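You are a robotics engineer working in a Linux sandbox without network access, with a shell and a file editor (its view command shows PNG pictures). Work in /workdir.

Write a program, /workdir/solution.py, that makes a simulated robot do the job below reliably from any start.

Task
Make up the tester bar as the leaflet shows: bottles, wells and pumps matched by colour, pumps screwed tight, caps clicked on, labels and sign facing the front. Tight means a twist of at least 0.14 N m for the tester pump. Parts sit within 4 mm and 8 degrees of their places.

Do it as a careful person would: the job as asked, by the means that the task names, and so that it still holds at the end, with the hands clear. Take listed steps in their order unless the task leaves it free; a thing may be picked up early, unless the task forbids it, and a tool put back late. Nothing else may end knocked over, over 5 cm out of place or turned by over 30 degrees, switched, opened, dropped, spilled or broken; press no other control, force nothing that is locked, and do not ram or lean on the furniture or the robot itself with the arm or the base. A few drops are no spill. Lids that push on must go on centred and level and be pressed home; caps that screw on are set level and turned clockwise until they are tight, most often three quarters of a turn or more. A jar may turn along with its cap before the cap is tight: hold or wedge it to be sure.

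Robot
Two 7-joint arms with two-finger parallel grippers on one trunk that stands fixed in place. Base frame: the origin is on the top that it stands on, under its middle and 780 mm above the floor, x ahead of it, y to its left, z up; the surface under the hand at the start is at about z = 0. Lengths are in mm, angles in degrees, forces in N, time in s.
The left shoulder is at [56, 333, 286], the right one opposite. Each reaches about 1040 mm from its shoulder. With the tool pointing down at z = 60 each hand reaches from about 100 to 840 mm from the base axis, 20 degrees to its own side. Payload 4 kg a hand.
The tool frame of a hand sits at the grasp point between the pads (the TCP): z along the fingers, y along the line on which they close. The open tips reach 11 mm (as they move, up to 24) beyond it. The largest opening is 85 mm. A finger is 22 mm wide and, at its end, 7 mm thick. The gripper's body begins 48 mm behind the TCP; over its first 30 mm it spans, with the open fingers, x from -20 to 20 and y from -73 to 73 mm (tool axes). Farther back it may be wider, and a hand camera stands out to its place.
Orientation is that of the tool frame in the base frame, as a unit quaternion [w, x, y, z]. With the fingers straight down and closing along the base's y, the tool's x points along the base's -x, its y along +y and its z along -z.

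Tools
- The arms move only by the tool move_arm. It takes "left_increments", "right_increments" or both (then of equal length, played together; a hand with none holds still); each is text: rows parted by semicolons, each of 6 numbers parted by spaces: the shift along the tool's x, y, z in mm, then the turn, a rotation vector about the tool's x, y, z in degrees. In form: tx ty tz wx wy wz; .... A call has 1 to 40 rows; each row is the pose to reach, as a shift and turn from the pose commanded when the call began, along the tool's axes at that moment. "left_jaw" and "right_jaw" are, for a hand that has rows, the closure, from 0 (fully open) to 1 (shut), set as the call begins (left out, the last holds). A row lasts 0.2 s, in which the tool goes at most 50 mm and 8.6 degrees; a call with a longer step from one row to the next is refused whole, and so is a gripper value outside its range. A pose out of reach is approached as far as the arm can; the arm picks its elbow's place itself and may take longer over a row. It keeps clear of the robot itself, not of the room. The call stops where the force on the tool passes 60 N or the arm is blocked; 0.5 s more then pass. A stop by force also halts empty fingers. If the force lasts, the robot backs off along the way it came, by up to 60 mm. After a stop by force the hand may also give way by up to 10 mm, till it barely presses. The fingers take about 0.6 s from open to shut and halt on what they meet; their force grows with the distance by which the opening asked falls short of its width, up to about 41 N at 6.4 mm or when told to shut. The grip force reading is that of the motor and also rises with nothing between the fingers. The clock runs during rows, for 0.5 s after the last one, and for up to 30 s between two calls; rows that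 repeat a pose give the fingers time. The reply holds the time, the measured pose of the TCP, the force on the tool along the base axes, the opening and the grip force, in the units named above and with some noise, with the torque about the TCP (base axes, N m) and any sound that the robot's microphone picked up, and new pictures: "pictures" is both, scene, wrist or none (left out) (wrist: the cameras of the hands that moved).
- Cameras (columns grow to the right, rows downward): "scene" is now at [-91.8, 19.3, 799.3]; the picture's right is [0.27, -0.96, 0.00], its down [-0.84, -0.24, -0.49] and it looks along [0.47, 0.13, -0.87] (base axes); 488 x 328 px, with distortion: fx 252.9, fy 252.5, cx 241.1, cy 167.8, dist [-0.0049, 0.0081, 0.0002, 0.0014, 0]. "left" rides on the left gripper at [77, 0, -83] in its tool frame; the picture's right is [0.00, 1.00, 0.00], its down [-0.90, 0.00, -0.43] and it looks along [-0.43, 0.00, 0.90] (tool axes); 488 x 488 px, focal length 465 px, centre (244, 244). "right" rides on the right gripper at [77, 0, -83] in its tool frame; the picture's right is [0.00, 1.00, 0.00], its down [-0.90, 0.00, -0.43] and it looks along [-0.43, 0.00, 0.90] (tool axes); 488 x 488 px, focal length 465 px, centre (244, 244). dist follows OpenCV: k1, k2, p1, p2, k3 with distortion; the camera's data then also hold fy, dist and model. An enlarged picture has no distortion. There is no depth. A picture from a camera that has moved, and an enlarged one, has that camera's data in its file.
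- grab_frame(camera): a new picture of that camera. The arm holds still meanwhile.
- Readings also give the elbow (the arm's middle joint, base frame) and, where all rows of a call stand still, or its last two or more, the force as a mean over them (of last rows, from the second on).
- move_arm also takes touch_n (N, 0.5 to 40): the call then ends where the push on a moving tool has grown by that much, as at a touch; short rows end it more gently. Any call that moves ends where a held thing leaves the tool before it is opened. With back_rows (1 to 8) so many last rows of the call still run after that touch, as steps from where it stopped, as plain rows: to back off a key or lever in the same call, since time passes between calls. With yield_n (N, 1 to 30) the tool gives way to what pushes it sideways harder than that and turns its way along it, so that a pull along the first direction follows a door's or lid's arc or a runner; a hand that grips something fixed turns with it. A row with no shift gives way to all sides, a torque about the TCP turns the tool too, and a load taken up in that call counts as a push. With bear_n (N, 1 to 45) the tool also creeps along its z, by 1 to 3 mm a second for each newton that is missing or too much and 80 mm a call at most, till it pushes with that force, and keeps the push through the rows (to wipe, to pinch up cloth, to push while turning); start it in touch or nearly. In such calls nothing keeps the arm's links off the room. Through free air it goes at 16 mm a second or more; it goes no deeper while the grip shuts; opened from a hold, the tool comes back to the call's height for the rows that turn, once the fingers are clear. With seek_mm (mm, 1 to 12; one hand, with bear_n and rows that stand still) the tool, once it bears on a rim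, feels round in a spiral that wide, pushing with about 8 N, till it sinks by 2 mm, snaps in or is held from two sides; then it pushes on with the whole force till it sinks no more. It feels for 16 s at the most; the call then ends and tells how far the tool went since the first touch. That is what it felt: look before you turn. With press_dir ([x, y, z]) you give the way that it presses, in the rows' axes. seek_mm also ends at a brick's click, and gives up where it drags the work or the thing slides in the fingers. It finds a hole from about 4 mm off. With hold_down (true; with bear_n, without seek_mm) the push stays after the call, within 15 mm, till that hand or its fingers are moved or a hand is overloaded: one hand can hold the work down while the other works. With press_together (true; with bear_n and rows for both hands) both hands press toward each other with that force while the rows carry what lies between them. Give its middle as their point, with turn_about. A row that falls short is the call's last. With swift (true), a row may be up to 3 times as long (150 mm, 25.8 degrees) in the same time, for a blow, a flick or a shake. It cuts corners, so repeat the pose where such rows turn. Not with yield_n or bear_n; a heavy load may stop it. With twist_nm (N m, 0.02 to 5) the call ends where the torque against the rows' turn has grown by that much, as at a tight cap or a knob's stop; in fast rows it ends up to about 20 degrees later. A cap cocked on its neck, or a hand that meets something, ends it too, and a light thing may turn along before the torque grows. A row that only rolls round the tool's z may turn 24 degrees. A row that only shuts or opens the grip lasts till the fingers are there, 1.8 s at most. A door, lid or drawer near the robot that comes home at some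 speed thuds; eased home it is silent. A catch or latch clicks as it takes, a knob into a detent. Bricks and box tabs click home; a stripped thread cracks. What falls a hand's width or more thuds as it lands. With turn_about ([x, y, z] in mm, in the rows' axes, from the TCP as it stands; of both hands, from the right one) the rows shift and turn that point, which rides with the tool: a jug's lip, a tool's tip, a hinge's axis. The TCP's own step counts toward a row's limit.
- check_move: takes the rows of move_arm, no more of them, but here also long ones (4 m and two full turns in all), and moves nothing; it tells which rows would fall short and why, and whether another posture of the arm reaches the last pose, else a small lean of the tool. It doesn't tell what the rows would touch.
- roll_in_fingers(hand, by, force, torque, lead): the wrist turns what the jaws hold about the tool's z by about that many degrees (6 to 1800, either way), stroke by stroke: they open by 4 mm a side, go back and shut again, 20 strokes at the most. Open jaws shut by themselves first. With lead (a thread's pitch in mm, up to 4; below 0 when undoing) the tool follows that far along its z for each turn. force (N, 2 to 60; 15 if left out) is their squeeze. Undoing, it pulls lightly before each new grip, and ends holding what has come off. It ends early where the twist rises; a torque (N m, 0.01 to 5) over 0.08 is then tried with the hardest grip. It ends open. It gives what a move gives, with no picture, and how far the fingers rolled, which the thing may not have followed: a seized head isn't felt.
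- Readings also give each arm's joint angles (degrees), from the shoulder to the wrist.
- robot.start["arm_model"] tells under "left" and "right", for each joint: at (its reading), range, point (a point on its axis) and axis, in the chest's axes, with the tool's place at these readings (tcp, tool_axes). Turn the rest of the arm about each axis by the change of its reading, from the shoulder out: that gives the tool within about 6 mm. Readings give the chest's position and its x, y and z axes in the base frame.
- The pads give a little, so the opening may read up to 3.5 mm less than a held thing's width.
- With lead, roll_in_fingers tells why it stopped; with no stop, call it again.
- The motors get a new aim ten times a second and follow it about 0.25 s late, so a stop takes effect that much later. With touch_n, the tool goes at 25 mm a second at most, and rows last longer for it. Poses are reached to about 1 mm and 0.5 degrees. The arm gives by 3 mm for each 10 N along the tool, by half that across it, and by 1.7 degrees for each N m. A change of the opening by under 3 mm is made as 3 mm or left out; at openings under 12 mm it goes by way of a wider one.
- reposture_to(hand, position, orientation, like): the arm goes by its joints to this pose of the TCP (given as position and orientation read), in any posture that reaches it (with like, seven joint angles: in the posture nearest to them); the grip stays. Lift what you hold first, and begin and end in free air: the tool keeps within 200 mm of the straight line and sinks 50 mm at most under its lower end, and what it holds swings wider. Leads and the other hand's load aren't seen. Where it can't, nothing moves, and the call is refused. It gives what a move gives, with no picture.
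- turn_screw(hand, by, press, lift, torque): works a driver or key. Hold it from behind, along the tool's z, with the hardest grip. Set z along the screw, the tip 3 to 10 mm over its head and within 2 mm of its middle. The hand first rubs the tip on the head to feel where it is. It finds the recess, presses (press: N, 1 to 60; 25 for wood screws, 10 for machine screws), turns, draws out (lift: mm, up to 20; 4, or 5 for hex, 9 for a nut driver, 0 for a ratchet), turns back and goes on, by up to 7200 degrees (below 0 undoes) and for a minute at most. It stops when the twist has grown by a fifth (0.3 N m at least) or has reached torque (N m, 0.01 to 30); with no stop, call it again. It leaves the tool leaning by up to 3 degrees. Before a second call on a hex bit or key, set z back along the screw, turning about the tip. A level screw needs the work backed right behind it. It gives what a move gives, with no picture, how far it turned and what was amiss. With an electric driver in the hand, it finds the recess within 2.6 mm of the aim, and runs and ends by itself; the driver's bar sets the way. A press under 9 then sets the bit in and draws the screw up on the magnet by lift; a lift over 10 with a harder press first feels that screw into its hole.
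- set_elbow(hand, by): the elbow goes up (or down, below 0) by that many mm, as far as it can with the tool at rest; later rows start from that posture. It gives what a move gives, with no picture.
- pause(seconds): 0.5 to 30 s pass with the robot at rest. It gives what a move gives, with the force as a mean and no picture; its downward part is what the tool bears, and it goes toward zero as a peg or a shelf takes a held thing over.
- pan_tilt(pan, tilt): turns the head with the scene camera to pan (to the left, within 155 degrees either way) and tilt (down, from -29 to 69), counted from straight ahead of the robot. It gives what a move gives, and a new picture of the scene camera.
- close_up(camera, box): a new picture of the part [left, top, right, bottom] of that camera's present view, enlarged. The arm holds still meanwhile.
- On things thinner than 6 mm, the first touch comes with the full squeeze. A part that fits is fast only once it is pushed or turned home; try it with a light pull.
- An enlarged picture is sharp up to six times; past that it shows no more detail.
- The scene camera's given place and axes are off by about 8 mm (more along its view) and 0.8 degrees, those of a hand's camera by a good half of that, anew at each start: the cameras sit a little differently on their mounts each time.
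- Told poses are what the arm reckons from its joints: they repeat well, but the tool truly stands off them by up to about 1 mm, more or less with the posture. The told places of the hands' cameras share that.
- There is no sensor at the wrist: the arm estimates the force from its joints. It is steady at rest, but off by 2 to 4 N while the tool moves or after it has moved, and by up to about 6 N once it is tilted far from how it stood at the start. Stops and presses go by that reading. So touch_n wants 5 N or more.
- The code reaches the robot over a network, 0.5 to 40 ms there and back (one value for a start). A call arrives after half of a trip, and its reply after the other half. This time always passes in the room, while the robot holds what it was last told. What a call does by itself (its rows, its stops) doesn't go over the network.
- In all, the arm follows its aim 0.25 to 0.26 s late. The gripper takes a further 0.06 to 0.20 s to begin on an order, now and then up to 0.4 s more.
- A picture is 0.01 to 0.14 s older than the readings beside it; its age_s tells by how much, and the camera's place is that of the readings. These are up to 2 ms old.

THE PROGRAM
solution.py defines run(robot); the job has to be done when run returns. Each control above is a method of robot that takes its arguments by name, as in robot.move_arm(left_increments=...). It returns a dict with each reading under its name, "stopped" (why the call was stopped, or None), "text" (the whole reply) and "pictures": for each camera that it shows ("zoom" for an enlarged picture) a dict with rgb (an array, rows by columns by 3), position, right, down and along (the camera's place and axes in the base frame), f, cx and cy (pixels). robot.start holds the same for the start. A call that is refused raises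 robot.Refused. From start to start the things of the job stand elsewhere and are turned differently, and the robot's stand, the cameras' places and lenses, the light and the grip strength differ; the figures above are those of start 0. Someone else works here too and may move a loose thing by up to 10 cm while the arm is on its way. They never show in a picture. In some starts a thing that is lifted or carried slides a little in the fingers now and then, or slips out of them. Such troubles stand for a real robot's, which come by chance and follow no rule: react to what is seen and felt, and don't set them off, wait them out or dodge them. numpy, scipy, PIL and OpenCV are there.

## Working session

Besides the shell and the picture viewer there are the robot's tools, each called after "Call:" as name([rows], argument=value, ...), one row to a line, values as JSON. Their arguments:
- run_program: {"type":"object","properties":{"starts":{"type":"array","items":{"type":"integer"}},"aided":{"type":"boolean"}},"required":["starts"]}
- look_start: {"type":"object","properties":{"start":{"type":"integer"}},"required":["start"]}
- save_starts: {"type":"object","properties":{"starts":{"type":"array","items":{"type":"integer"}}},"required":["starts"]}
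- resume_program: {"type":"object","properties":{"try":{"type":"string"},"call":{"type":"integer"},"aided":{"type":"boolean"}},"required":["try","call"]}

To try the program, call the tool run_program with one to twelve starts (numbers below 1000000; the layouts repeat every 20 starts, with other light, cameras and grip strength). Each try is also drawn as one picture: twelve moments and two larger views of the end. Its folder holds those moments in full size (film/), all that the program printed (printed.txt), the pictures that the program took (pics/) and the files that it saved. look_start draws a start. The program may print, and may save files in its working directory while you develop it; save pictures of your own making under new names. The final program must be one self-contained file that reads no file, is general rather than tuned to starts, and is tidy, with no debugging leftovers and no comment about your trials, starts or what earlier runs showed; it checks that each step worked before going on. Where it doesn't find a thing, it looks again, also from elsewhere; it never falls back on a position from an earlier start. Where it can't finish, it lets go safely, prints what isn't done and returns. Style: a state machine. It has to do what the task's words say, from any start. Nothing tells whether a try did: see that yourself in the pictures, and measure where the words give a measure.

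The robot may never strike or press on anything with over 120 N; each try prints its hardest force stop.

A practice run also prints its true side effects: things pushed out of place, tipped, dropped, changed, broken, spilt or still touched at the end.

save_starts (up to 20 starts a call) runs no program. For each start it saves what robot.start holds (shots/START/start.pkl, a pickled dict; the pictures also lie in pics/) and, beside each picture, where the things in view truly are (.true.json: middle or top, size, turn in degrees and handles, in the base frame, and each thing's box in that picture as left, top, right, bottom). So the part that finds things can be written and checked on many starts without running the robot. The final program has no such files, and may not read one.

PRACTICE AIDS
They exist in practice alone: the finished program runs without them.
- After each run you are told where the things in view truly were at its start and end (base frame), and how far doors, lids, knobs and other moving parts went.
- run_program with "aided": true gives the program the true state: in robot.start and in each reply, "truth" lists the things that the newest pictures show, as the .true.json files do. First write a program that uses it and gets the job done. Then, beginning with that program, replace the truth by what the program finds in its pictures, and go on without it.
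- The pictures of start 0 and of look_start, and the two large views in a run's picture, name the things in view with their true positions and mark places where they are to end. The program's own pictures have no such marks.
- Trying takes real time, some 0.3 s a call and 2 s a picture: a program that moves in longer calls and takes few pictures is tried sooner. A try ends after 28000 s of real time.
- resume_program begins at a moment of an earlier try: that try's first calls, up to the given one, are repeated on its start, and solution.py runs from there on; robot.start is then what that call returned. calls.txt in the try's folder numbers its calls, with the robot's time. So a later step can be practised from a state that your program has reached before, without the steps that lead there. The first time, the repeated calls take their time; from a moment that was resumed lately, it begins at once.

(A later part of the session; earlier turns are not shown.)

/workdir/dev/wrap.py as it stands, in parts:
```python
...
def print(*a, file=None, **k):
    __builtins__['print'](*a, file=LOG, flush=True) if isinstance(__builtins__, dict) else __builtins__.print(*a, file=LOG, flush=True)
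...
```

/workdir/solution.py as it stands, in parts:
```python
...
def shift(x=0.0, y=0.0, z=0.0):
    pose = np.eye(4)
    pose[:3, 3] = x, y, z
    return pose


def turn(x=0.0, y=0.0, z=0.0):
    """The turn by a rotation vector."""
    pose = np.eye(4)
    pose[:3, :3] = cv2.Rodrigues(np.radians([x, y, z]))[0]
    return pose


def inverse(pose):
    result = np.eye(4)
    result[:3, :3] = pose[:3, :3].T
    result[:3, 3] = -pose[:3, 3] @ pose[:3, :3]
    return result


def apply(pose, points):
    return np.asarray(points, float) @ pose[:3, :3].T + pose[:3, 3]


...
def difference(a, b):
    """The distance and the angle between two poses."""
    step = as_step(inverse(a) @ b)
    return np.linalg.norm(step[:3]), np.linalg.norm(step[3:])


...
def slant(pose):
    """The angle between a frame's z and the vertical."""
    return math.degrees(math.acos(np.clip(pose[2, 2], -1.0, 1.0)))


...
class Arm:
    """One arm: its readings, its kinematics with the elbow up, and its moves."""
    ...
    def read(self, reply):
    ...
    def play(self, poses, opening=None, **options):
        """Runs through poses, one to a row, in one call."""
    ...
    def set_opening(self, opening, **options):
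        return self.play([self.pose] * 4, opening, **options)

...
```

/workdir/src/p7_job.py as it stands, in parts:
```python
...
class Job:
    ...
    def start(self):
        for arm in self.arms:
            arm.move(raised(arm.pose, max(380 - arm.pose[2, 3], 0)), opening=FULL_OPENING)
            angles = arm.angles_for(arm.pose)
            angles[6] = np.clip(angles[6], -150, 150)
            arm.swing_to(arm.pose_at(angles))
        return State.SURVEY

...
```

```bash
cd /workdir && cat src/p2_arm.py && sed -n 1,186p src/p3_shapes.py
```

```text
# ---------------------------------------------------------------- the arms

UPPER_ARM, FOREARM, WRIST_TO_TCP = 420.8, 314.3, 309.5
JOINT_LOW = np.array([-165, -115, -165, 16, -165, 12, -172])
JOINT_HIGH = np.array([165, 115, 165, 143, 165, 112, 172])
FULL_OPENING = 85.0
MOST_ROWS = 40
WIDE_BERTH, ROOMY = 22.0, 40.0
CAMERA_IN_TOOL = shift(77, 0, -83) @ turn(y=-25.45) @ turn(z=90)


class Trouble(Exception):
    """A step didn't work out."""


def rows_between(start, goal, pace):
    step = as_step(inverse(start) @ goal)
    count = max(1, math.ceil(np.linalg.norm(step[:3]) / pace), math.ceil(np.linalg.norm(step[3:]) / 7))
    return [start @ from_step(step * (k + 1) / count) for k in range(count)]


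def berths(count, gaps):
    """The room wanted at each step of a way, whose two ends have the given gaps."""
    steps = np.arange(count)
    first, last = np.clip(gaps, 0, 8) - 1
    return np.minimum(np.minimum(first + 5 * steps, last + 5 * steps[::-1]), WIDE_BERTH)


def finger_reach(opening):
    """How far the fingertips stand beyond the TCP."""
    return 24.0 - 13.0 * (opening / FULL_OPENING) ** 2.5


def hand_balls(opening):
    """The hand as balls (x, y, z, radius) in the tool frame."""
    tip, half, share = finger_reach(opening), opening / 2, opening / FULL_OPENING
    heel = np.array([half + 23, tip - 52])
    knuckle = np.array([52 + 15 * share, -63 - 27 * share])
    finger = [(x, half + 3, tip - 2.5, 3) for x in (-8.5, 0, 8.5)]
    finger += [(x, half + 7, tip - back, 7) for x in (-5, 5) for back in (12, 20, 28, 36)]
    finger += [(x, half + 9, tip - back, 9) for x in (-11, 11) for back in (46, 58)]
    finger += [(x, *(heel + (knuckle - heel) * t), 10) for x in (-6, 6) for t in (0, 0.25, 0.5, 0.75, 1)]
    finger += [(0, 38, -92, 20), (0, 0, -59, 12), (14, 14, -59, 12), (-14, 14, -59, 12), (0, 26, -59, 12)]
    finger += [(x, 5, z, 12) for x in (76, 91) for z in (-92, -106)]
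    finger += [(x, y, -152, 19) for x, y in ((66, 0), (66, 28), (38, 30))]
    finger += [(-44, 9, z, 13) for z in (-96, -112)] + [(50, 0, -108, 16)]
    trunk = [(0, 0, z, 39) for z in (-92, -115, -138)] + [(0, 0, z, 48) for z in range(-185, -336, -30)]
    return np.vstack([finger, np.array(finger) * [1, -1, 1, 1], trunk])


def hand_blocks(pose):
    """The hand as an obstacle for the other one."""
    return [block(pose, -70, 24, 20, 70), block(pose @ shift(25), -175, -70, 80, 50), block(pose, -360, -175, 48, 48, 48)]


class Arm:
    """One arm: its readings, its kinematics with the elbow up, and its moves."""

    def __init__(self, robot, side):
        self.robot, self.side = robot, side
        self.sign = 1 if side == 'left' else -1
        self.directions = np.array([-self.sign, 1, self.sign, 1, self.sign, 1, self.sign])
        base = robot.start['arm_model'][side]['point'][0]
        self.shoulder = np.array([base[0], base[1], 0.0]) + robot.start['chest position']
        self.mount, self.white = np.zeros(6), np.ones(3, np.float32)
        self.snapped = False
        self.read(robot.start)

    def read(self, reply):
        w, x, y, z = reply[self.side + '_orientation']
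        self.pose = shift(*reply[self.side + '_position'])
        self.pose[:3, :3] = Rotation.from_quat([x, y, z, w]).as_matrix()
        self.angles = np.array(reply[self.side + '_joint angles']) * self.directions
        self.opening = reply[self.side + '_opening']
        self.force = np.array(reply[self.side + '_contact_force'])
        self.torque = np.array(reply[self.side + '_wrist_torque'])
        self.snapped |= 'snap' in reply.get('text', '')
        return reply

    @property
    def parking(self):
        return shift(*self.shoulder[:2] + [110, 380 * self.sign], 380) @ downward(40 * self.sign)

    def angles_for(self, pose):
        """The joint angles that reach a pose with the elbow up, or None."""
        wrist = pose[:3, 3] - pose[:3, 2] * WRIST_TO_TCP - self.shoulder
        span = np.linalg.norm(wrist)
        if not UPPER_ARM - FOREARM < span < UPPER_ARM + FOREARM:
            return None
        bend = math.acos((span ** 2 - UPPER_ARM ** 2 - FOREARM ** 2) / (2 * UPPER_ARM * FOREARM))
        pitch = math.acos(wrist[2] / span) - math.atan2(FOREARM * math.sin(bend), UPPER_ARM + FOREARM * math.cos(bend))
        swing, pitch, bend = heading(wrist), math.degrees(pitch), math.degrees(bend)
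        rest = inverse(turn(z=swing) @ turn(y=pitch + bend)) @ pose
        return np.array([swing, pitch, 0.0, bend, heading(rest[:2, 2]), slant(rest), heading(rest[2, :2] * [1, -1])])

    def pose_at(self, angles):
        swing, pitch, _, bend, twist, nod, roll = angles
        return (shift(*self.shoulder) @ turn(z=swing) @ turn(y=pitch) @ shift(z=UPPER_ARM) @ turn(y=bend)
                @ shift(z=FOREARM) @ turn(z=twist) @ turn(y=nod) @ shift(z=WRIST_TO_TCP) @ turn(z=roll + 180))

    def leeway(self, pose):
        """How far the joints stay inside their working range at a pose; below 0 if it is out of reach."""
        angles = self.angles_for(pose)
        return -1.0 if angles is None else float(np.minimum(angles - JOINT_LOW, JOINT_HIGH - angles).min())

    def play(self, poses, opening=None, **options):
        """Runs through poses, one to a row, in one call."""
        origin = inverse(self.pose)
        rows = (' '.join('%.2f' % value for value in as_step(origin @ pose)) for pose in poses)
        options[self.side + '_increments'] = '; '.join(rows)
        if opening is not None:
            options[self.side + '_jaw'] = float(np.clip(1 - opening / FULL_OPENING, 0, 1))
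        return self.read(self.robot.move_arm(**options))

    def move(self, goal, pace=35.0, rest=0, **options):
        """Goes straight to a pose at `pace` mm a row and stands there for `rest` rows."""
        pace = max(pace, difference(self.pose, goal)[0] / (MOST_ROWS - rest - 1))
        return self.play(rows_between(self.pose, goal, pace) + [goal] * rest, **options)

    def go(self, *poses, pace=35.0):
        """A move through free air by way of some poses, which has to arrive."""
        rows = [row for ends in itertools.pairwise((self.pose, *poses)) for row in rows_between(*ends, pace)]
        for first in range(0, len(rows), MOST_ROWS):
            call = rows[first:first + MOST_ROWS]
            stopped = self.play(call)['stopped']
            if stopped or difference(self.pose, call[-1])[0] > 8:
                raise Trouble('the %s arm fell short of its aim (%s)' % (self.side, stopped or 'out of reach'))

    def settle(self, goal, within=0.35):
        """Takes out what is left between the tool and a pose nearby."""
        for _ in range(3):
            distance, angle = difference(self.pose, goal)
            if distance < within and angle < within:
                break
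            self.move(goal, rest=1)

    def set_opening(self, opening, **options):
        return self.play([self.pose] * 4, opening, **options)

    def swing_to(self, pose):
        """Goes to a pose by the joints and ends with the elbow up. Tells whether the robot took the order."""
        x, y, z, w = Rotation.from_matrix(pose[:3, :3]).as_quat()
        try:
            reply = self.read(self.robot.reposture_to(
                hand=self.side, position=pose[:3, 3].tolist(), orientation=[float(v) for v in (w, x, y, z)],
                like=(self.angles_for(pose) * self.directions).tolist()))
        except self.robot.Refused:
            return False
        if reply['stopped']:
            raise Trouble('the %s arm was stopped on its way (%s)' % (self.side, reply['stopped']))
        return True

    def way_through(self, poses, step):
        """The poses on the joints' way through some poses, `step` degrees apart at the most."""
        way = poses[:1]
        for first, last in itertools.pairwise(map(self.angles_for, poses)):
            count = math.ceil((abs(last - first) * [1, 1, 1, 1, 1, 1, 0.4]).max() / step)
            way += [self.pose_at(first + (last - first) * (k + 1) / count) for k in range(count)]
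        return way

    def drawn_in(self, pose, height):
        """The upright tool at a handy distance from the shoulder, with the arm's swing and roll of a pose."""
        swing, *_, roll = self.angles_for(pose)
        return shift(*self.shoulder[:2]) @ turn(z=swing) @ shift(400, 0, min(height, 520)) @ downward(-roll)

    def lifted_to(self, pose, height):
        """The pose moved up to a height, or as near to it as the arm reaches."""
        lift = height - pose[2, 3]
        while lift > 0 and self.leeway(raised(pose, lift)) < min(0.0, self.leeway(pose) + 0.5):
            lift -= 10
        return raised(pose, max(lift, 0))

    def way_out(self, pose, obstacles, balls):
        """Small steps from a pose up and away from the obstacles, until there is room around the balls."""
        way, least = [pose], min(0.0, self.leeway(pose))
        while len(way) < 25 and (gap := obstacles.clearance(way[-1], balls)) < ROOMY:
            spread = (0, -10, 10) if gap > 0 else (0,)
            steps = [shift(*step) @ way[-1] for step in itertools.product(spread, spread, (10, 0))]
            best = max((step for step in steps if self.leeway(step) >= least),
                       key=lambda step: round(obstacles.clearance(step, balls) + 0.3 * step[2, 3]), default=way[-1])
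            if difference(best, way[-1])[0] < 1:
                break
            way.append(best)
        return way

    def free_way(self, start, goal, obstacles, balls):
        """The corners of the lowest way across that keeps the balls off the obstacles, direct or with the arm drawn in."""
        end_gaps = [obstacles.clearance(pose, balls) for pose in (start, goal)]
        best = (-math.inf, None)
        for rise, draw in sorted(itertools.product(range(0, 330, 25), (0, 110)), key=sum):
            height = max(start[2, 3], goal[2, 3]) + rise
            first, last = (self.lifted_to(pose, height) for pose in (start, goal))
            if self.angles_for(first) is None or self.angles_for(last) is None:
                continue
            corners = [first] + [self.drawn_in(pose, height + 60) for pose in (first, last) if draw] + [last]
            way = rows_between(start, first, 25) + self.way_through(corners, 2.5) + rows_between(last, goal, 25)
            spare = ([obstacles.clearance(pose, balls) for pose in way] - berths(len(way), end_gaps)).min()
            if spare > best[0] + 0.5:
                best = spare, corners
            if spare >= 0:
                break
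        if best[0] < 5 - WIDE_BERTH:
            raise Trouble('there is no free way for the %s arm' % self.side)
        return best[1]

    def travel(self, goal, obstacles, balls):
        """Goes out into the open, across by the joints, and in to a pose."""
        way_out, way_in = self.way_out(self.pose, obstacles, balls), self.way_out(goal, obstacles, balls)[::-1]
        corners = self.free_way(way_out[-1], way_in[0], obstacles, balls)
        if difference(self.pose, corners[0])[0] > 2:
            self.go(*way_out[2::2], way_out[-1], corners[0])
        for before, pose in itertools.pairwise(self.way_through(corners, 50)):
            angles = self.angles_for(pose)
            near = abs(angles - self.angles_for(before)).max() < 8 and abs(angles - self.angles).max() < 45
            if near or not self.swing_to(pose):
                self.go(*self.way_through([before, pose], 12)[1:])
        self.go(*way_in[::2], goal, goal)

    def low_way(self, goal, corners, obstacles, balls):
        """Poses along a line by some corners on the counter, each as low as it safely can be, or None."""
        line = np.vstack([self.pose[:2, 3], *corners, goal[:2, 3]])
        lengths = np.r_[0, np.cumsum(np.linalg.norm(np.diff(line, axis=0), axis=1))]
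        first, last = self.angles_for(self.pose), self.angles_for(goal)
        shares = np.linspace(0, 1, 2 + int(max(lengths[-1] / 20, abs(last - first).max() / 6)))
        end_gaps = [obstacles.clearance(pose, balls) for pose in (self.pose, goal)]
        way, heights = [], []
        for share, berth in zip(shares, berths(len(shares), end_gaps)):
            pose = self.pose_at(first + (last - first) * share)
            pose[:3, 3] = *(np.interp(share * lengths[-1], lengths, column) for column in line.T), 0
            free = (height for height in range(40, 420, 10) if self.leeway(raised(pose, height)) > -1
                    and obstacles.clearance(raised(pose, height), balls) >= berth)
            way.append(pose)
            heights.append(next(free, None))
            if heights[-1] is None:
                return None
        heights[0], heights[-1] = max(heights[0], self.pose[2, 3]), max(heights[-1], goal[2, 3])
        way = [raised(pose, max(heights[max(index - 2, 0):index + 3])) for index, pose in enumerate(way)]
        return way if min(map(self.leeway, way)) > -2 and min(obstacles.clearance(pose, balls) for pose in way) > -1 else None

    def view_pose(self, point, side, distance, slope=0.0):
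        """The pose whose camera sees a point from `slope` degrees off the vertical, towards `side`."""
        tool = downward(side, slope - 25.45)
        camera = tool @ CAMERA_IN_TOOL
        return shift(*(np.asarray(point) - camera[:3, 3] - camera[:3, 2] * distance)) @ tool


# ---------------------------------------------------------------- the things

@dataclass(eq=False)
class Shape:
    """What a thing looks like and how much room it takes.

    solids: convex pieces (corners, paint) from the foot up; the paint None stands for the thing's own colour.
    rims: sharp edges (corners, paint, whether it bounds a hole, whether it faces up or down).
    blocks: (low, high, half_x, half_y, corner) for keeping clear of it.
    rests: the poses that it takes on a level top at the origin, the upright one first.
    leans: (tilt, roll about its axis) for the ways in which it may lean on something.
    """
    solids: list
    rims: list
    blocks: list
    rests: list
    leans: tuple = ()
    round: bool = False
    yaw_step: float = 15.0

    def __post_init__(self):
        self.middle = np.array([0.0, 0.0, (max(self.blocks[0][0], 0) + self.blocks[-1][1]) / 2])
        balls = []
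        for low, high, half_x, half_y, _ in self.blocks:
            radius = min(half_x, half_y, (high - low) / 2)
            spans = ((radius - half_x, half_x - radius), (radius - half_y, half_y - radius), (low + radius, high - radius))
            axes = [np.linspace(a, b, 1 + math.ceil((b - a) / 10)) for a, b in spans]
            balls += [(*place, radius + 2) for place in itertools.product(*axes)]
        self.balls = np.array(balls)

    def blocks_at(self, pose):
        return [block(pose, *sizes) for sizes in self.blocks]


def stack(*rings):
    return np.vstack([oval(*ring) for ring in rings])


def lying(middle, height):
    return shift(z=height) @ turn(y=90) @ shift(z=-middle)


OVAL = 2.6
BOTTLE_HEIGHT, WELL_DEPTH, WELL_PITCH, BAR_HEIGHT = 116.0, 26.0, 78.0, 42.0
BOARD_AHEAD, SLOT_AHEAD, SLOT_DEPTH = 17.0, 55.0, 11.0
TUBE_LENGTH = 85.0

BOTTLE = Shape(
    solids=[(stack((2, 15.9, 23.8, OVAL), (90, 15.6, 23.7, OVAL), (95.8, 13.8, 20, 2.3), (101, 11, 11.5)), None),
            (stack((102, 11.7, 11.7), (116, 10.5, 10.5)), None)],
    rims=[(oval(116, 10.5, 10.5), None, False, 1), (oval(116, 8.8, 8.8), None, True, 1)],
    blocks=[(0, 91, 16, 24, 13), (91, 96, 15, 22, 13), (96, 101, 13, 17, 13), (101, 116, 11.3, 11.3, 11.3)],
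    rests=[np.eye(4), lying(58, 16)],
    leans=((25, 0), (55, 0), (115, 0), (155, 0), (30, 90), (60, 90), (90, 90), (115, 90), (90, 40), (90, -40), (30, 45), (30, -45)))
PUMP = Shape(
    solids=[(stack((2, 15, 15), (17.1, 15, 15), (18.3, 13.8, 13.8)), None),
            (stack((18.3, 10.2, 10.2), (27, 10.2, 10.2)), 'white'),
            (stack((32, 8.3, 8.3), (46, 8.3, 8.3), (46.5, 7.8, 7.8)), 'white')],
    rims=[],
    blocks=[(-TUBE_LENGTH, 0, 2.5, 2.5, 2.5), (0, 18, 15.3, 15.3, 15.3), (18, 46, 10.3, 10.3, 10.3)],
    rests=[np.eye(4), lying(23, 15.3)], leans=((30, 0), (60, 0), (120, 0), (155, 0)), round=True)
CAP = Shape(
    solids=[(stack((0, 13.25, 13.25), (32.8, 13.25, 13.25), (33.9, 12.1, 12.1)), None)],
    rims=[], blocks=[(0, 34, 13, 13, 13)],
    rests=[np.eye(4), lying(17, 13)], leans=((30, 0), (60, 0)), round=True)
SIGN = Shape(
    solids=[(np.vstack([rectangle(0, 2, 75), rectangle(42, 2, 75)]), None)],
    rims=[], blocks=[(0, 42, 2, 75, 0)],
    rests=[np.eye(4), lying(21, 2)], leans=((30, 0), (60, 0), (90, 25), (90, 55), (20, 90)), yaw_step=4.0)
WELL = Shape(
    solids=[],
    rims=[(oval(WELL_DEPTH, 20.8, 28.8, OVAL), None, False, 1), (oval(WELL_DEPTH, 18.25, 26.25, OVAL), None, True, 1)],
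    blocks=[(0, WELL_DEPTH, 21, 29, 15)], rests=[np.eye(4)])
SLOT = Shape(
    solids=[],
    rims=[(rectangle(SLOT_DEPTH, 5.4, 78.75), None, False, 1), (rectangle(SLOT_DEPTH, 3.9, 77.25), None, True, 1)],
    blocks=[(0, SLOT_DEPTH, 5.5, 79, 0)], rests=[np.eye(4)])
BOARD = Shape(
    solids=[(np.vstack([rectangle(-16, 50, 160), rectangle(0, 50, 160)]), 'white')],
    rims=[], blocks=[(-16, 0, 51, 161, 0)], rests=[np.eye(4)])
RACK_HALF = 67.0
RACK_PLATE = Shape(
    solids=[(np.vstack([rectangle(-10, RACK_HALF, RACK_HALF), rectangle(0, RACK_HALF, RACK_HALF)]), None)],
    rims=[], blocks=[(-10, 0, RACK_HALF + 1, RACK_HALF + 1, 0)], rests=[np.eye(4)])
LEAFLET_LEAN = turn(y=-30)
LEAFLET = Shape(
    solids=[(apply(LEAFLET_LEAN @ shift(z=152.5) @ turn(y=90), rectangle(0, 152.5, 211)), 'white')],
    rims=[], blocks=[(0, 305, 2, 211, 0)], rests=[np.eye(4)])


@dataclass(frozen=True)
class Grip:
    side: float           # that the camera is on, counted from the part's front
    height: float         # where on its axis the pads take the part
    width: float          # between the pads
    penalty: float = 0.0
    along: float = 0.0    # how far from the middle, along y
    exact: bool = True    # the pads set the part straight, so that it can be put into its place
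    endwise: bool = False  # the pads close along the part's axis, which has to lie level
    back: float = 14.0    # how far the TCP stays behind that point of the axis


@dataclass(eq=False)
class Kind:
    """How a sort of part is found, held and put in its place."""
    name: str
    shape: Shape
    patch: tuple          # bounds for the area of its patch of paint in a picture
    grips: list
    shut_to: float        # the opening asked to hold it
    most_lean: float      # of the tool against its axis when it is put in
    seat: float           # the height of its foot over the well's floor once it is put in
    entry: float          # how far over that it meets the place's rim
    leftover: float       # the most that may be missing to the seat
    play: float           # how far it may be off to the side and still go in
    slide: float = 28.0   # how far it can slide down in the fingers and still be held
    flips: tuple = ()     # turns that leave its outline as it is; the first swaps its front and its back


ALL_ROUND = range(0, 360, 20)
BOTTLES = Kind(
    'bottle', BOTTLE, patch=(500, 7500),
    grips=[Grip(side, height, width, penalty + more, exact=width == 32 and height > 60)
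           for height, penalty in ((65, 0), (81, 8), (45, 8), (20, 16))
           for side, width, more in ((90, 32, 0), (270, 32, 0), (0, 48, 12), (180, 48, 12))]
    + [Grip(side, 109, 22.5, 40, exact=False) for side in ALL_ROUND],
    shut_to=0, most_lean=53, seat=0, entry=WELL_DEPTH, leftover=14, play=2.4, slide=44, flips=(turn(z=180),))
PUMPS = Kind(
    'pump', PUMP, patch=(100, 1100),
    grips=[Grip(side, 11, 30) for side in ALL_ROUND] + [Grip(side, 39, 17, 20, exact=False) for side in ALL_ROUND]
    + [Grip(side, height, 5, 40, exact=False) for height in (-20, -45, -72) for side in ALL_ROUND],
    shut_to=0, most_lean=53, seat=107, entry=9 + TUBE_LENGTH, leftover=4.5, play=1.2)
CAPS = Kind(
    'cap', CAP, patch=(250, 2500),
    grips=[Grip(side, 19, 26.5) for side in ALL_ROUND]
    + [Grip(side, 17, 34, 15, exact=False, endwise=True, back=19) for side in ALL_ROUND],
    shut_to=22, most_lean=53, seat=119, entry=29, leftover=5.5, play=1.2, flips=(shift(z=34) @ turn(y=180),))
SIGNS = Kind(
    'sign', SIGN, patch=(250, 9000),
    grips=[Grip(side, height, 4, height - 28, along) for side in (90, 270) for height in (28, 37, 41) for along in (0, -8)],
    shut_to=0, most_lean=22, seat=0, entry=SLOT_DEPTH, leftover=7, play=2.0,
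    flips=(turn(z=180), shift(z=42) @ turn(x=180), shift(z=42) @ turn(y=180)))
# For passing a sign that lies flat or stands on its head from one hand to the other.
GIVING_GRIPS = [Grip(side + lean, 21, 42, abs(lean) + 4 * (abs(along) != 48), along, endwise=True, back=19 + abs(lean) / 4.5)
                for side in (0, 180) for lean in (0, 12, -12, 24, -24, 36, -36) for along in (-62, -48, -20, 20, 48, 62)]
GIVING_GRIPS += [Grip(side, 14, 4, 0, along) for side in (90, 270) for along in (-48, 48)]
TAKING_GRIPS = [Grip(side, 28, 4, abs(along) / 5, along) for side in (90, 270) for along in (0, -30, 30)]
STEPS = (BOTTLES, PUMPS, CAPS, SIGNS)
THREAD_PITCH, THREAD_TRAVEL = 3.2, 5.0


@dataclass(eq=False)
class Part:
    kind: Kind
    colour: str
    pose: np.ndarray = None     # None while it isn't known where it is
    former: np.ndarray = None   # its last known pose
    views: list = field(default_factory=list)   # those that show it at this pose
    oriented: bool = False      # its front or its open end has been made out
    loose: bool = True
    searches: int = 0           # that were in vain since it was lost

    def __str__(self):
        return '%s %s' % (self.colour, self.kind.name)

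    @property
    def shape(self):
        return self.kind.shape

    @property
    def paint(self):
        return 'tinted' if self.kind is PUMPS else self.colour

    @property
    def pieces(self):
        return [(self.shape, self.paint, np.eye(4))]

    @property
    def middle(self):
        return apply(self.former if self.pose is None else self.pose, self.shape.middle)

    def lose(self):
        self.former, self.pose, self.views = self.pose, None, []
        self.oriented, self.loose, self.searches = False, True, 0
```

```bash
cd /workdir && ls runs | tail -20; cat dev/wrap.py | head -120; grep -n "stroke\|text\|screw" runs/028_start56/log.txt | head -90 | cut -c1-220
```

```text
023_start54
024_start30
025_start30
026_start30
027_start32
027_start35
027_start36
027_start37
027_start38
027_start48
028_start22
028_start23
028_start25
028_start26
028_start40
028_start56
028_start68
028_start74
029_start74
030_start74


# ======== development wrapper
import pickle, time, traceback, re
np.set_printoptions(suppress=True, precision=1, linewidth=200)
LOG = open('log.txt', 'w')
T0 = time.process_time()
JOB_ = []
def log(*a):
    print(*a, file=LOG, flush=True)
class Spy:
    def __init__(s, robot):
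        s._r = robot; s.start = robot.start; s.Refused = robot.Refused; s.n = 0; s.clock = 0; s.truth = []; s.pics = 0
    def __getattr__(s, name):
        f = getattr(s._r, name)
        def g(**k):
            try: r = f(**k)
            except s._r.Refused as e:
                log('   REFUSED', name, str(e)[:150]); raise
            s.n += 1; s.clock = r.get('clock', s.clock)
            if r.get('pictures'): s.truth = r.get('truth', []); s.pics += 1; s.last_pic = list(r['pictures'].values())[0]
            st = r.get('stopped'); h = re.search(r'heard[^\n]*', r['text'])
            if (st and 'touch_n' not in k and 'twist_nm' not in k) or h: log('   #%d' % s.n, name, 'STOP' if st else '', str(st or '')[:70] if 'touch_n' not in k else '', h.group(0)[:60] if h else '', 'L', r['left_position'], 'R', r['right_position']) if st and 'snap' not in r['text'] else log('   #%d' % s.n, h.group(0)[:60] if h else '')
            return r
        return g
def shot(job, tag, view, things):
    im = np.clip(view.rgb * 1.15, 0, 255).astype(np.uint8)[:, :, ::-1].copy()
    for sh, c, p in things:
        for u in Outline(view, sh, c, p).pixels - .5: cv2.circle(im, (int(u[0] * 16), int(u[1] * 16)), 8, (255, 0, 255), -1, cv2.LINE_AA, 4)
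    cv2.imwrite('d%04d_%s.jpg' % (job.robot.n, tag), im)
def keep(job, tag, view, **more):
    a = view.arm
    with open('data.pkl', 'ab') as f:
        pickle.dump(dict(tag=tag, n=job.robot.n, png=cv2.imencode('.png', job.robot.last_pic['rgb'])[1], pic={k: x for k, x in job.robot.last_pic.items() if k != 'rgb'}, side=a.side,
                         pose=view.tool, opening=a.opening, mount=a.mount.copy(), white=a.white.copy(), truth=job.robot.truth, **more), f)
NAMES = dict(bottle='tester bottle', pump='tester pump', cap='dust cap', sign='tester sign')
def true_of(job, p, pose, frame):
    mid = apply(pose, [0, 0, dict(bottle=58, pump=-19.2, cap=17, sign=21)[p.kind.name]])
    ts = [t for t in job.robot.truth or [] if t['name'] == NAMES[p.kind.name]]
    if not ts: return ''
    t = min(ts, key=lambda t: np.linalg.norm(t['centre'] - mid))
    return 'TRUE %s tilt %s' % ((t['centre'] - mid) @ frame[:3, :3], t['tilt'])
def probe(self, tag, **v):
    a, p = self.arm, self.part; pre = '  #%d %s' % (self.robot.n, tag)
    if tag == 'grip':
        pads = v['view'].tool @ shift(z=14)
        log(pre, as_step(inverse(pads) @ v['seen'] @ inverse(v['expected']) @ pads), 'm %.2f>%.2f' % (v['firm'], v['loose']), 'open', a.opening, true_of(self, p, v['expected'], pads))
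        keep(self, tag, v['view'], kind=p.kind.name, colour=p.colour, expected=v['expected'], seen=v['seen'], goal=self.plan.target.copy(), final=self.plan.final)
    elif tag == 'target':
        log(pre, v['seen'][:2, 3] - v['goal'][:2, 3], 'm %.2f' % max(merit(v['view'], s, c, v['seen'] @ q) for s, c, q in v['pieces']))
        h = v['view'].hidden; v['view'].hidden = v['view'].fingers
        shot(self, tag, v['view'], [(s, c, v['seen'] @ q) for s, c, q in v['pieces']] + [(p.shape, p.paint, p.pose)])
    elif tag == 'poke': log(pre, p.kind.name, v['poke'], 'gap %.1f' % v['gap'], 'lat', a.pose[:2, 3] - v['goal'][:2, 3], 'F', a.force, 'touch' if v['reply']['stopped'] else 'NO TOUCH')
    elif tag == 'push': log(pre, 'z %.1f' % (a.pose @ inverse(self.plan.hold))[2, 3], v['force'], 'F', a.force, a.snapped)
    elif tag == 'closed': log(pre, 'open', a.opening, 'F', a.force, v['moved'])
    elif tag == 'examined':
        q = v['part']; log(pre, q, q.middle, 'slant %.0f' % slant(q.pose), 'm', [round(merit(w, q.shape, q.paint, q.pose), 2) for w in q.views], true_of(self, q, q.pose, np.eye(4)))
        with open('exam.pkl', 'ab') as f: pickle.dump(dict(n=self.robot.n, views=[w.raw for w in q.views], truth=self.robot.truth, pose=q.pose, kind=q.kind.name, colour=q.colour), f)
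    elif tag == 'check':
        p = v['part']; log(pre, p, 'm %.2f d %.1f a %.1f' % (v['quality'], *v['off'])); shot(self, tag, v['view'], [(p.shape, p.paint, v['seen'])])
    elif tag == 'stroke': log(pre, '%.0f tw %.2f' % (v['turned'], v['twist']), 'F', np.array(v['reply'][a.side + '_contact_force']), 'STOP' if v['reply']['stopped'] else '')
    elif tag != 'text': log(pre, *v.values())
Job.probe = probe
def traced(name):
    f = getattr(Job, name)
    def g(self):
        extra = ''
        if name == 'pick':
            P = self.plan; t = self.part.pose @ P.hold; u = P.target @ P.hold
            extra = '%s %s at %s slant %.0f w%.2f cost %.0f lean %.0f/%.0f side %.0f/%.0f %s well %s' % (P.arm.side, self.part, self.part.middle, slant(self.part.pose), P.grip.width + P.grip.height / 100, P.cost, 180 - slant(t), 180 - slant(u), heading(t[:2, 0]), heading(u[:2, 0]), 'final' if P.final else 'SIDELONG' if P.sidelong else 'STAGE', self.task.well)
        if name in ('pick', 'hand_over', 'recover', 'screw', 'press', 'survey', 'review', 'finish'): log('#%d t=%.0f cpu=%.0f %s %s' % (self.robot.n, self.robot.clock, time.process_time() - T0, name.upper(), extra))
        try: r = f(self)
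        except Trouble as e:
            log('TROUBLE #%d' % self.robot.n, name, e); raise
        if name == 'survey':
            for arm in self.arms: log(' ', arm.side, 'mount', arm.mount, 'bar', self.bars[arm][:3, 3], '%.1f' % heading(self.bars[arm][:2, 0]))
            log(' ', self.world.colours, 'leaflet', None if self.world.leaflet is None else apply(self.world.leaflet, [-97, 0, 0]), 'clutter', [(inverse(b[0])[:2, 3].round().tolist(), np.round(b[1][:2]).tolist()) for b in self.world.clutter])
            log(' ', ' | '.join('%s %s' % (q, None if q.pose is None else q.middle) for q in self.world.parts))
        return r
    setattr(Job, name, g)
for s_ in State:
    if s_ is not State.END: traced(s_.name.lower())
def spy_on(name):
    f = globals()[name]
    def g(*a):
        r = f(*a); log('  ', name, '%.2f' % r)
        if name == 'hollow_evidence': cv2.imwrite('h%d_%.2f.jpg' % (time.process_time() * 10, r), a[0].rgb[:, :, ::-1].astype(np.uint8))
        return r
    globals()[name] = g
spy_on('print_evidence'); spy_on('label_evidence'); spy_on('hollow_evidence')
def print(*a, file=None, **k):
    __builtins__['print'](*a, file=LOG, flush=True) if isinstance(__builtins__, dict) else __builtins__.print(*a, file=LOG, flush=True)
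def run(robot):
    job = Job(Spy(robot)); JOB_.append(job)
    try: job.run()
    except Exception:
        log(traceback.format_exc()); raise
    log('END calls %d pics %d t=%.0f' % (job.robot.n, job.robot.pics, job.robot.clock), [job.name(t) for t in job.tasks if not t.done])
_ident = World.identify
def ident(self, pairs):
    missing = [p for p in self.parts if p.pose is None and p.former is not None]
    _ident(self, pairs)
    for p in missing:
        ts = [t for t in JOB_[0].robot.truth or [] if t['name'] == NAMES[p.kind.name]]
        others = [q for q in self.known(p) if q.kind is p.kind]
        ts = [t for t in ts if all(np.linalg.norm(np.array(t['centre'][:2]) - q.middle[:2]) > 9 for q in others)]
        mid = None if p.pose is None else apply(p.pose, [0, 0, dict(bottle=58, pump=-19.2, cap=17, sign=21)[p.kind.name]])
        log('  #%d IDENT' % JOB_[0].robot.n, p, mid, '' if p.pose is None else 'slant %.0f m %.2f' % (slant(p.pose), np.mean([merit(v, p.shape, p.paint, p.pose) for v in p.views])), 'TRUE', [(t['centre'], t['tilt']) for t in ts])
    if missing:
        with open('pairs.pkl', 'ab') as f:
            pickle.dump(dict(n=JOB_[0].robot.n, views=[v.raw for v in pairs[0]], truth=JOB_[0].robot.truth, bar=self.bar, leaflet=self.leaflet, missing=[self.parts.index(p) for p in missing],
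                             parts=[(q.pose, q.former, q.loose) for q in self.parts], rack=self.fixtures, clutter=self.clutter), f)
World.identify = ident
_vinit = View.__init__
def vinit(self, arm, picture):
    _vinit(self, arm, picture)
    self.raw = dict(png=cv2.imencode('.png', picture['rgb'])[1], pic={k: x for k, x in picture.items() if k != 'rgb'}, side=arm.side, pose=arm.pose, opening=arm.opening, mount=arm.mount.copy(), white=arm.white.copy())
View.__init__ = vinit
63:  #341 stroke 120 tw -0.15 F [-0.4 -0.8  1.5] 
64:  #349 stroke 241 tw -0.18 F [-0.5 -1.3  1.8] 
65:  #357 stroke 361 tw -0.08 F [0.3 0.  1.9] 
66:  #365 stroke 482 tw -0.12 F [-2.7 -0.7  2.8] 
67:  #369 stroke 535 tw 0.05 F [0.  0.8 0.3] STOP
68:  #371 stroke 545 tw 0.03 F [-2.3 -0.5 -0.2] 
69:  #379 stroke 664 tw -0.01 F [-1.   0.1  1.5] 
70:  #383 stroke 675 tw 0.05 F [-0.2  1.4  0.3] STOP
71:  #385 stroke 684 tw 0.08 F [-1.7  0.9  1.3] 
72:  #392 stroke 688 tw 0.06 F [0.  1.3 1.2] STOP
73:  #394 stroke 697 tw 0.05 F [-0.5  1.1  1. ] 
74:  #402 stroke 817 tw -0.16 F [-1.2  2.4  0.4] 
75:  #409 stroke 838 tw 0.04 F [-0.7  1.5  0.2] STOP
76:  #411 stroke 848 tw -0.11 F [-1.7 -0.8 -0.1] 
77:  #417 stroke 892 tw -0.04 F [-0.4  0.3  1.5] STOP
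78:  #419 stroke 901 tw -0.05 F [-0.4  0.9  1.2] 
79:TROUBLE #420 screw the green pump does not get tight
80:screw: the green pump does not get tight
84:  #440 stroke 568 tw 0.06 F [-0.9  0.2  0.6] STOP
85:  #442 stroke 578 tw -0.09 F [-1.7  1.5  2.4] 
86:  #450 stroke 698 tw -0.12 F [-1.5  0.2  0.6] 
87:  #458 stroke 818 tw -0.06 F [-1.4  0.8  1.1] 
88:  #462 stroke 855 tw 0.00 F [-0.3  0.5  0.1] STOP
89:  #464 stroke 864 tw 0.03 F [0.  0.1 0.7] 
90:  #471 stroke 868 tw 0.06 F [-1.1 -0.1 -0.3] STOP
91:  #473 stroke 877 tw 0.01 F [-0.7  0.2  2. ] 
92:  #480 stroke 894 tw -0.05 F [-1.3 -0.7 -0.5] STOP
93:  #482 stroke 897 tw 0.04 F [-0.7 -1.2 -1. ] STOP
110:  #556 stroke 119 tw -0.06 F [-4.6  2.2 -0.3] 
111:  #564 stroke 240 tw -0.03 F [-0.8  1.6 -0.1] 
112:  #572 stroke 359 tw -0.16 F [-3.   2.9  4.8] 
113:  #580 stroke 479 tw 0.06 F [-1.1 -0.1  0.5] 
114:  #588 stroke 598 tw 0.04 F [-2.6 -0.3  1. ] 
115:  #595 stroke 609 tw 0.04 F [-0.4  2.   0.8] STOP
116:  #597 stroke 618 tw -0.13 F [-0.4  0.2  0.4] 
117:  #602 stroke 624 tw -0.01 F [-1.2  0.2  2.1] STOP
118:  #604 stroke 634 tw -0.20 F [-1.2  1.1  0.8] 
119:  #610 stroke 639 tw -0.08 F [-0.9  1.5  1.8] STOP
120:  #612 stroke 645 tw -0.04 F [-1.4  0.5  2.8] STOP
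132:  #669 stroke 120 tw -0.04 F [-2.   2.1  0.5] 
133:  #676 stroke 227 tw 0.02 F [-1.1  2.   0.7] STOP
134:  #678 stroke 237 tw -0.01 F [-1.   1.7  0.4] 
135:  #685 stroke 357 tw -0.14 F [-2.  -0.2 -0.1] 
136:  #693 stroke 477 tw -0.16 F [-1.3 -0.2  1.1] 
137:  #697 stroke 574 tw 0.20 F [-1.2  0.6  1.7] STOP
138:  #699 stroke 583 tw 0.08 F [-0.4  0.1  2.9] 
139:  #706 stroke 593 tw -0.03 F [-1.   1.4  1.3] STOP
140:  #708 stroke 602 tw -0.18 F [-1.3  1.1  1.4] 
141:  #712 stroke 617 tw 0.09 F [-1.9  0.9 -0.8] STOP
142:  #714 stroke 627 tw -0.04 F [-1.7  2.4  0.7] 
143:  #721 stroke 636 tw -0.07 F [ 0.1 -0.4  2.1] STOP
144:  #723 stroke 640 tw -0.04 F [-0.7 -0.7  2.7] STOP
157:  #785 stroke 120 tw -0.11 F [-1.2  1.7  2.2] 
158:  #793 stroke 240 tw -0.18 F [-2.1  0.7  1. ] 
159:  #801 stroke 360 tw -0.09 F [-1.5  0.8  1.4] 
160:  #809 stroke 481 tw -0.07 F [-1.3  2.5  5.4] 
161:  #814 stroke 541 tw 0.04 F [-0.3 -0.7  0.9] STOP
162:  #816 stroke 550 tw -0.06 F [ 0.5  0.  -0.3] 
163:  #823 stroke 568 tw -0.09 F [-0.3  1.5 -0.6] STOP
164:  #825 stroke 577 tw -0.01 F [-1.2  1.4 -0.7] 
165:  #832 stroke 624 tw 0.09 F [-0.5  0.3  2.9] STOP
166:  #834 stroke 634 tw -0.16 F [-0.1  2.2  0.5] 
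167:  #841 stroke 670 tw -0.12 F [0.1 1.8 1.7] STOP
168:  #843 stroke 679 tw -0.16 F [-1.1 -0.6  0.9] 
169:  #851 stroke 798 tw -0.01 F [-0.2  2.2 -0.1] 
170:  #858 stroke 815 tw -0.11 F [-0.6  1.5  1.7] STOP
171:  #860 stroke 824 tw -0.08 F [-0.3  1.   1.8] 
172:  #867 stroke 909 tw 0.06 F [ 0.4  1.3 -1.1] STOP
173:  #869 stroke 919 tw 0.05 F [-1.  -0.1  1. ] 
174:TROUBLE #870 screw the yellow pump does not get tight
175:screw: the yellow pump does not get tight
179:  #890 stroke 578 tw -0.09 F [0.6 1.1 0. ] STOP
180:  #892 stroke 587 tw -0.17 F [0.1 0.  0.8] 
181:  #900 stroke 706 tw -0.03 F [-0.6  1.8  2.1] 
182:  #907 stroke 713 tw -0.14 F [-1.1  0.8  0.7] STOP
183:  #909 stroke 722 tw -0.21 F [-0.5  0.6  1.1] 
184:  #916 stroke 736 tw 0.02 F [-0.8  1.2  0.1] STOP
185:  #918 stroke 746 tw -0.04 F [-0.2  0.8  1.2] 
186:  #925 stroke 847 tw -0.01 F [-1.   0.7  1.4] STOP
187:  #927 stroke 849 tw 0.04 F [-2.7 -0.3  1.1] STOP
```

```bash
cd /workdir && for r in 028_start22 028_start23 028_start26 028_start40 027_start32 027_start35 027_start36 028_start56; do echo "== $r"; awk '/SCREW/{printf "\n"} /stroke/{printf "%s%s(%s) ", $3, ($NF=="STOP"?"S":""), $5}' runs/$r/log.txt; echo; done | cut -c1-330; ls runs/028_start56; grep -n "twist\|Twist" runs/028_start56/calls.txt | head -5 | cut -c1-400
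```

```text
== 028_start22

120(0.00) 240(-0.04) 360(-0.05) 480(-0.08) 541S(-0.02) 547S(0.04) 
119(-0.06) 239(0.05) 359(-0.04) 479(-0.04) 535S(0.03) 543S(0.09) 
120(0.09) 239(0.00) 359(0.01) 479(0.04) 533S(-0.09) 536S(0.00) 
120(0.04) 240(-0.18) 360(0.03) 481(-0.02) 543S(-0.01) 552(-0.09) 672(-0.03) 775S(0.03) 785(-0.03) 833S(0.06) 843(-0.02) 851S(-0.07) 855S(-0.04) 
== 028_start23

120(0.00) 239(0.10) 359(0.09) 480(0.12) 543S(-0.04) 547S(0.12) 
120(0.06) 241(0.07) 360(-0.07) 480(0.08) 543S(0.02) 547S(0.16) 
120(0.04) 239(-0.05) 359(0.11) 406S(-0.09) 416(0.01) 535(0.09) 553S(0.04) 558S(0.22) 
28S(0.23) 38(0.22) 158(0.01) 235S(-0.15) 240S(0.09) 360(0.04) 480(0.05) 599(-0.05) 603S(0.04) 608S(0.20) 
== 028_start26

120(0.09) 240(0.13) 360(0.04) 480(0.12) 561S(-0.07) 564S(0.18) 
120(0.02) 240(0.00) 360(0.20) 481(-0.21) 555S(0.09) 565(-0.14) 569S(-0.01) 575S(-0.05) 
8S(0.01) 18(-0.15) 31S(-0.07) 41(-0.03) 161(0.18) 281(0.02) 400(-0.06) 520(-0.01) 533S(0.05) 541S(0.08) 
120(-0.08) 129S(-0.02) 139(-0.04) 259(0.06) 286S(0.09) 297(-0.17) 417(0.10) 536S(0.37) 545(0.06) 565S(-0.04) 568S(-0.09) 
== 028_start40

63S(0.19) 73(0.18) 193(0.10) 313(0.36) 433(0.11) 553(0.22) 641S(0.27) 651(0.20) 659S(0.21) 662S(0.32) 
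120(0.03) 240(0.24) 360(-0.01) 480(0.17) 600(0.22) 613S(0.16) 615S(0.32) 
120(0.13) 240(0.08) 360(0.20) 480(0.04) 528S(0.17) 538(0.14) 547S(0.21) 550S(0.05) 
120(-0.13) 240(-0.07) 360(0.01) 480(-0.18) 508S(0.00) 518(-0.07) 556S(-0.10) 558S(-0.03) 
== 027_start32

121(0.12) 241(0.17) 361(0.07) 481(0.14) 533S(-0.01) 535S(0.13) 
106S(0.34) 115(0.34) 119S(0.09) 129(0.05) 249(0.34) 259S(0.04) 263S(0.14) 383(0.19) 504(0.06) 551S(0.14) 558S(0.30) 
121(0.24) 241(0.02) 362(0.18) 482(0.19) 530S(-0.06) 532S(0.04) 
18S(0.06) 28(0.18) 148(0.04) 267(0.05) 387(0.17) 507(0.14) 559S(0.08) 564S(0.03) 
== 027_start35

121(0.09) 240(0.07) 361(0.11) 480(0.10) 532S(0.08) 539S(0.16) 
120(0.13) 239(-0.06) 359(0.11) 480(0.12) 544S(0.15) 546S(0.18) 
120(0.03) 240(0.08) 360(0.10) 480(0.03) 538S(0.03) 541S(0.16) 
120(0.12) 240(-0.05) 360(0.10) 480(0.01) 542S(0.03) 544S(0.14) 
== 027_start36

120(0.15) 240(0.14) 360(0.11) 479(0.15) 553S(0.09) 555S(0.20) 
120(0.11) 241(0.08) 360(0.05) 480(0.18) 548S(0.07) 551S(0.08) 
120(-0.03) 240(0.02) 360(0.07) 480(0.08) 550S(0.08) 559S(0.10) 
120(0.01) 239(0.05) 360(0.02) 479(0.13) 545S(-0.04) 548S(-0.03) 
== 028_start56

120(-0.15) 241(-0.18) 361(-0.08) 482(-0.12) 535S(0.05) 545(0.03) 664(-0.01) 675S(0.05) 684(0.08) 688S(0.06) 697(0.05) 817(-0.16) 838S(0.04) 848(-0.11) 892S(-0.04) 901(-0.05) 
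568S(0.06) 578(-0.09) 698(-0.12) 818(-0.06) 855S(0.00) 864(0.03) 868S(0.06) 877(0.01) 894S(-0.05) 897S(0.04) 
119(-0.06) 240(-0.03) 359(-0.16) 479(0.06) 598(0.04) 609S(0.04) 618(-0.13) 624S(-0.01) 634(-0.20) 639S(-0.08) 645S(-0.04) 
120(-0.04) 227S(0.02) 237(-0.01) 357(-0.14) 477(-0.16) 574S(0.20) 583(0.08) 593S(-0.03) 602(-0.18) 617S(0.09) 627(-0.04) 636S(-0.07) 640S(-0.04) 
120(-0.11) 240(-0.18) 360(-0.09) 481(-0.07) 541S(0.04) 550(-0.06) 568S(-0.09) 577(-0.01) 624S(0.09) 634(-0.16) 670S(-0.12) 679(-0.16) 798(-0.01) 815S(-0.11) 824(-0.08) 909S(0.06) 919(0.05) 
578S(-0.09) 587(-0.17) 706(-0.03) 713S(-0.14) 722(-0.21) 736S(0.02) 746(-0.04) 847S(-0.01) 849S(0.04) 
calls.txt
d0119_target.jpg
d0131_check.jpg
d0207_target.jpg
d0216_check.jpg
d0242_target.jpg
d0254_check.jpg
d0275_target.jpg
d0284_check.jpg
d0311_target.jpg
d0317_target.jpg
d0327_check.jpg
d0509_target.jpg
d0515_target.jpg
d0542_check.jpg
d0640_target.jpg
d0646_target.jpg
d0655_check.jpg
d0750_target.jpg
d0756_target.jpg
d0771_check.jpg
d1027_target.jpg
d1041_check.jpg
d1074_target.jpg
d1093_check.jpg
d1117_target.jpg
d1128_check.jpg
d1150_target.jpg
d1169_check.jpg
d1241_target.jpg
d1253_check.jpg
d1255_check.jpg
d1257_check.jpg
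d1263_check.jpg
d1265_check.jpg
d1267_check.jpg
d1269_check.jpg
d1281_check.jpg
data.pkl
exam.pkl
film
film.png
h462_-0.79.jpg
h464_-0.80.jpg
h466_-0.83.jpg
h469_-0.79.jpg
h507_-0.85.jpg
log.txt
pairs.pkl
pics
printed.txt
solution.py
```

```bash
cd /workdir && sed -n 363,371p runs/028_start56/calls.txt | cut -c1-260; sed -n 60,63p runs/028_start56/log.txt | cut -c1-200; grep -n "def screwing" -A22 src/p6_plan.py; cat src/p1_geometry.py | head -40
```

```text
363 574.0 s move_arm
364 579.7 s move_arm
365 581.2 s move_arm
366 584.9 s move_arm
367 585.8 s move_arm
368 587.3 s move_arm
369 589.9 s move_arm
370 593.2 s move_arm
371 594.7 s move_arm
  #322 poke pump [0. 0.] gap -0.3 lat [-0.2  0.4] F [-1.2  0.8  0.3] touch
  #327 check green pump m 0.87 d 0.8 a 60.0
#327 t=513 cpu=34 SCREW 
  #341 stroke 120 tw -0.15 F [-0.4 -0.8  1.5] 
208:    def screwing(self, pose):
209-        """A plan for a clockwise stroke about a pump's axis, and the stroke's length."""
210-        best = (Plan(math.inf, None, None, None), 0)
211-        for size, stroke in itertools.product(LEANS[:6], STROKES):
212-            for lean, arm, grip in itertools.product({size, -size}, self.world.arms, PUMPS.grips):
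213-                cost = 0.6 * size + (STROKES[0] - stroke) / 6 + self.switch_cost(arm)
214-                if cost > best[0].cost:
215-                    continue
216-                hold = hold_on(PUMP, grip, lean)
217-                tools = [pose @ turn(z=-angle) @ hold for angle in np.arange(0, stroke + 1, 20)]
218-                if min(arm.leeway(raised(tool, -THREAD_TRAVEL)) for tool in tools) >= 0:
219-                    rolls = [arm.angles_for(tool)[6] for tool in tools]
220-                    cost += max(self.cost_at(arm, tool, grip.width + PICK_GAP, HOVER) for tool in tools)
221-                    cost += abs(rolls[0] - arm.angles[6]) / 200
222-                    if np.ptp(rolls) < 180 and cost < best[0].cost:
223-                        best = Plan(cost, arm, grip, hold), stroke
224-        if best[0].arm is None:
225-            raise Trouble('no hand can turn the pump')
226-        return best
"""Makes up the tester bar: bottles into their wells, pumps screwed on, caps clicked on, sign into its slot.

Lengths are in mm and angles in degrees. A pose is a 4 x 4 matrix in the base frame. The frame of a part lies
in the middle of its foot, with z along its axis and x out of its front.
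"""
import contextlib
import enum
import itertools
import math
from dataclasses import dataclass, field

import cv2
import numpy as np
from scipy.spatial.transform import Rotation


# ---------------------------------------------------------------- geometry

def shift(x=0.0, y=0.0, z=0.0):
    pose = np.eye(4)
    pose[:3, 3] = x, y, z
    return pose


def turn(x=0.0, y=0.0, z=0.0):
    """The turn by a rotation vector."""
    pose = np.eye(4)
    pose[:3, :3] = cv2.Rodrigues(np.radians([x, y, z]))[0]
    return pose


def inverse(pose):
    result = np.eye(4)
    result[:3, :3] = pose[:3, :3].T
    result[:3, 3] = -pose[:3, 3] @ pose[:3, :3]
    return result


def apply(pose, points):
    return np.asarray(points, float) @ pose[:3, :3].T + pose[:3, 3]
```

```bash
cd /workdir && cat src/p1*.py src/p2*.py > solution.py && cat >> solution.py <<'E'

def run(robot):
    np.set_printoptions(suppress=True, precision=2, linewidth=200)
    import re
    robot.start.setdefault('arm_model', None)
    side = 'left' if robot.start['left_opening'] < 40 else 'right'
    a = Arm.__new__(Arm); a.robot = robot; a.side = side; a.sign = 1 if side == 'left' else -1
    a.directions = np.array([-a.sign, 1, a.sign, 1, a.sign, 1, a.sign]); a.snapped = False
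    a.read(robot.start)
    p0 = a.pose
    axis = shift(*apply(a.pose, [0, 0, 14]))
    print(side, a.opening, slant(a.pose), robot.start[side + '_grip_force'])
    def rest(tag, n=4):
        t = []
        for _ in range(n):
            a.read(robot.pause(seconds=0.5)); t.append(a.torque[2])
        print(tag, '%.1f' % difference(p0, a.pose)[1], np.array(t))
    def about(angle): return axis @ turn(z=-angle) @ inverse(axis) @ a.pose
    rest('closed')
    for k in range(3):
        a.play([about(x) for x in (4, 8, 12)]); print('  after', a.torque[2]); rest('turned')
    a.set_opening(38); print('  after', a.torque[2]); rest('open')
    a.set_opening(0); print('  after', a.torque[2]); rest('closed')
    for k in range(8):
        a.play([about(x) for x in (2, 4)]); print('  after', a.torque[2]); rest('turned', 3)
    a.set_opening(38); print('  after', a.torque[2]); rest('open')
    a.set_opening(0); print('  after', a.torque[2]); rest('closed')
    a.play([about(x) for x in (3, 6, 9, 9, 9)]); print('  after', a.torque[2]); rest('turned')
    a.set_opening(38); print('  after', a.torque[2]); rest('open')
    a.set_opening(0); print('  after', a.torque[2]); rest('closed')
    r = a.play([about(x) for x in range(1, 11)], twist_nm=0.2); print(r['text'][:900]); rest('turned')
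    a.set_opening(38); print('  after', a.torque[2]); rest('open')
E
```

```text
(no output)
```

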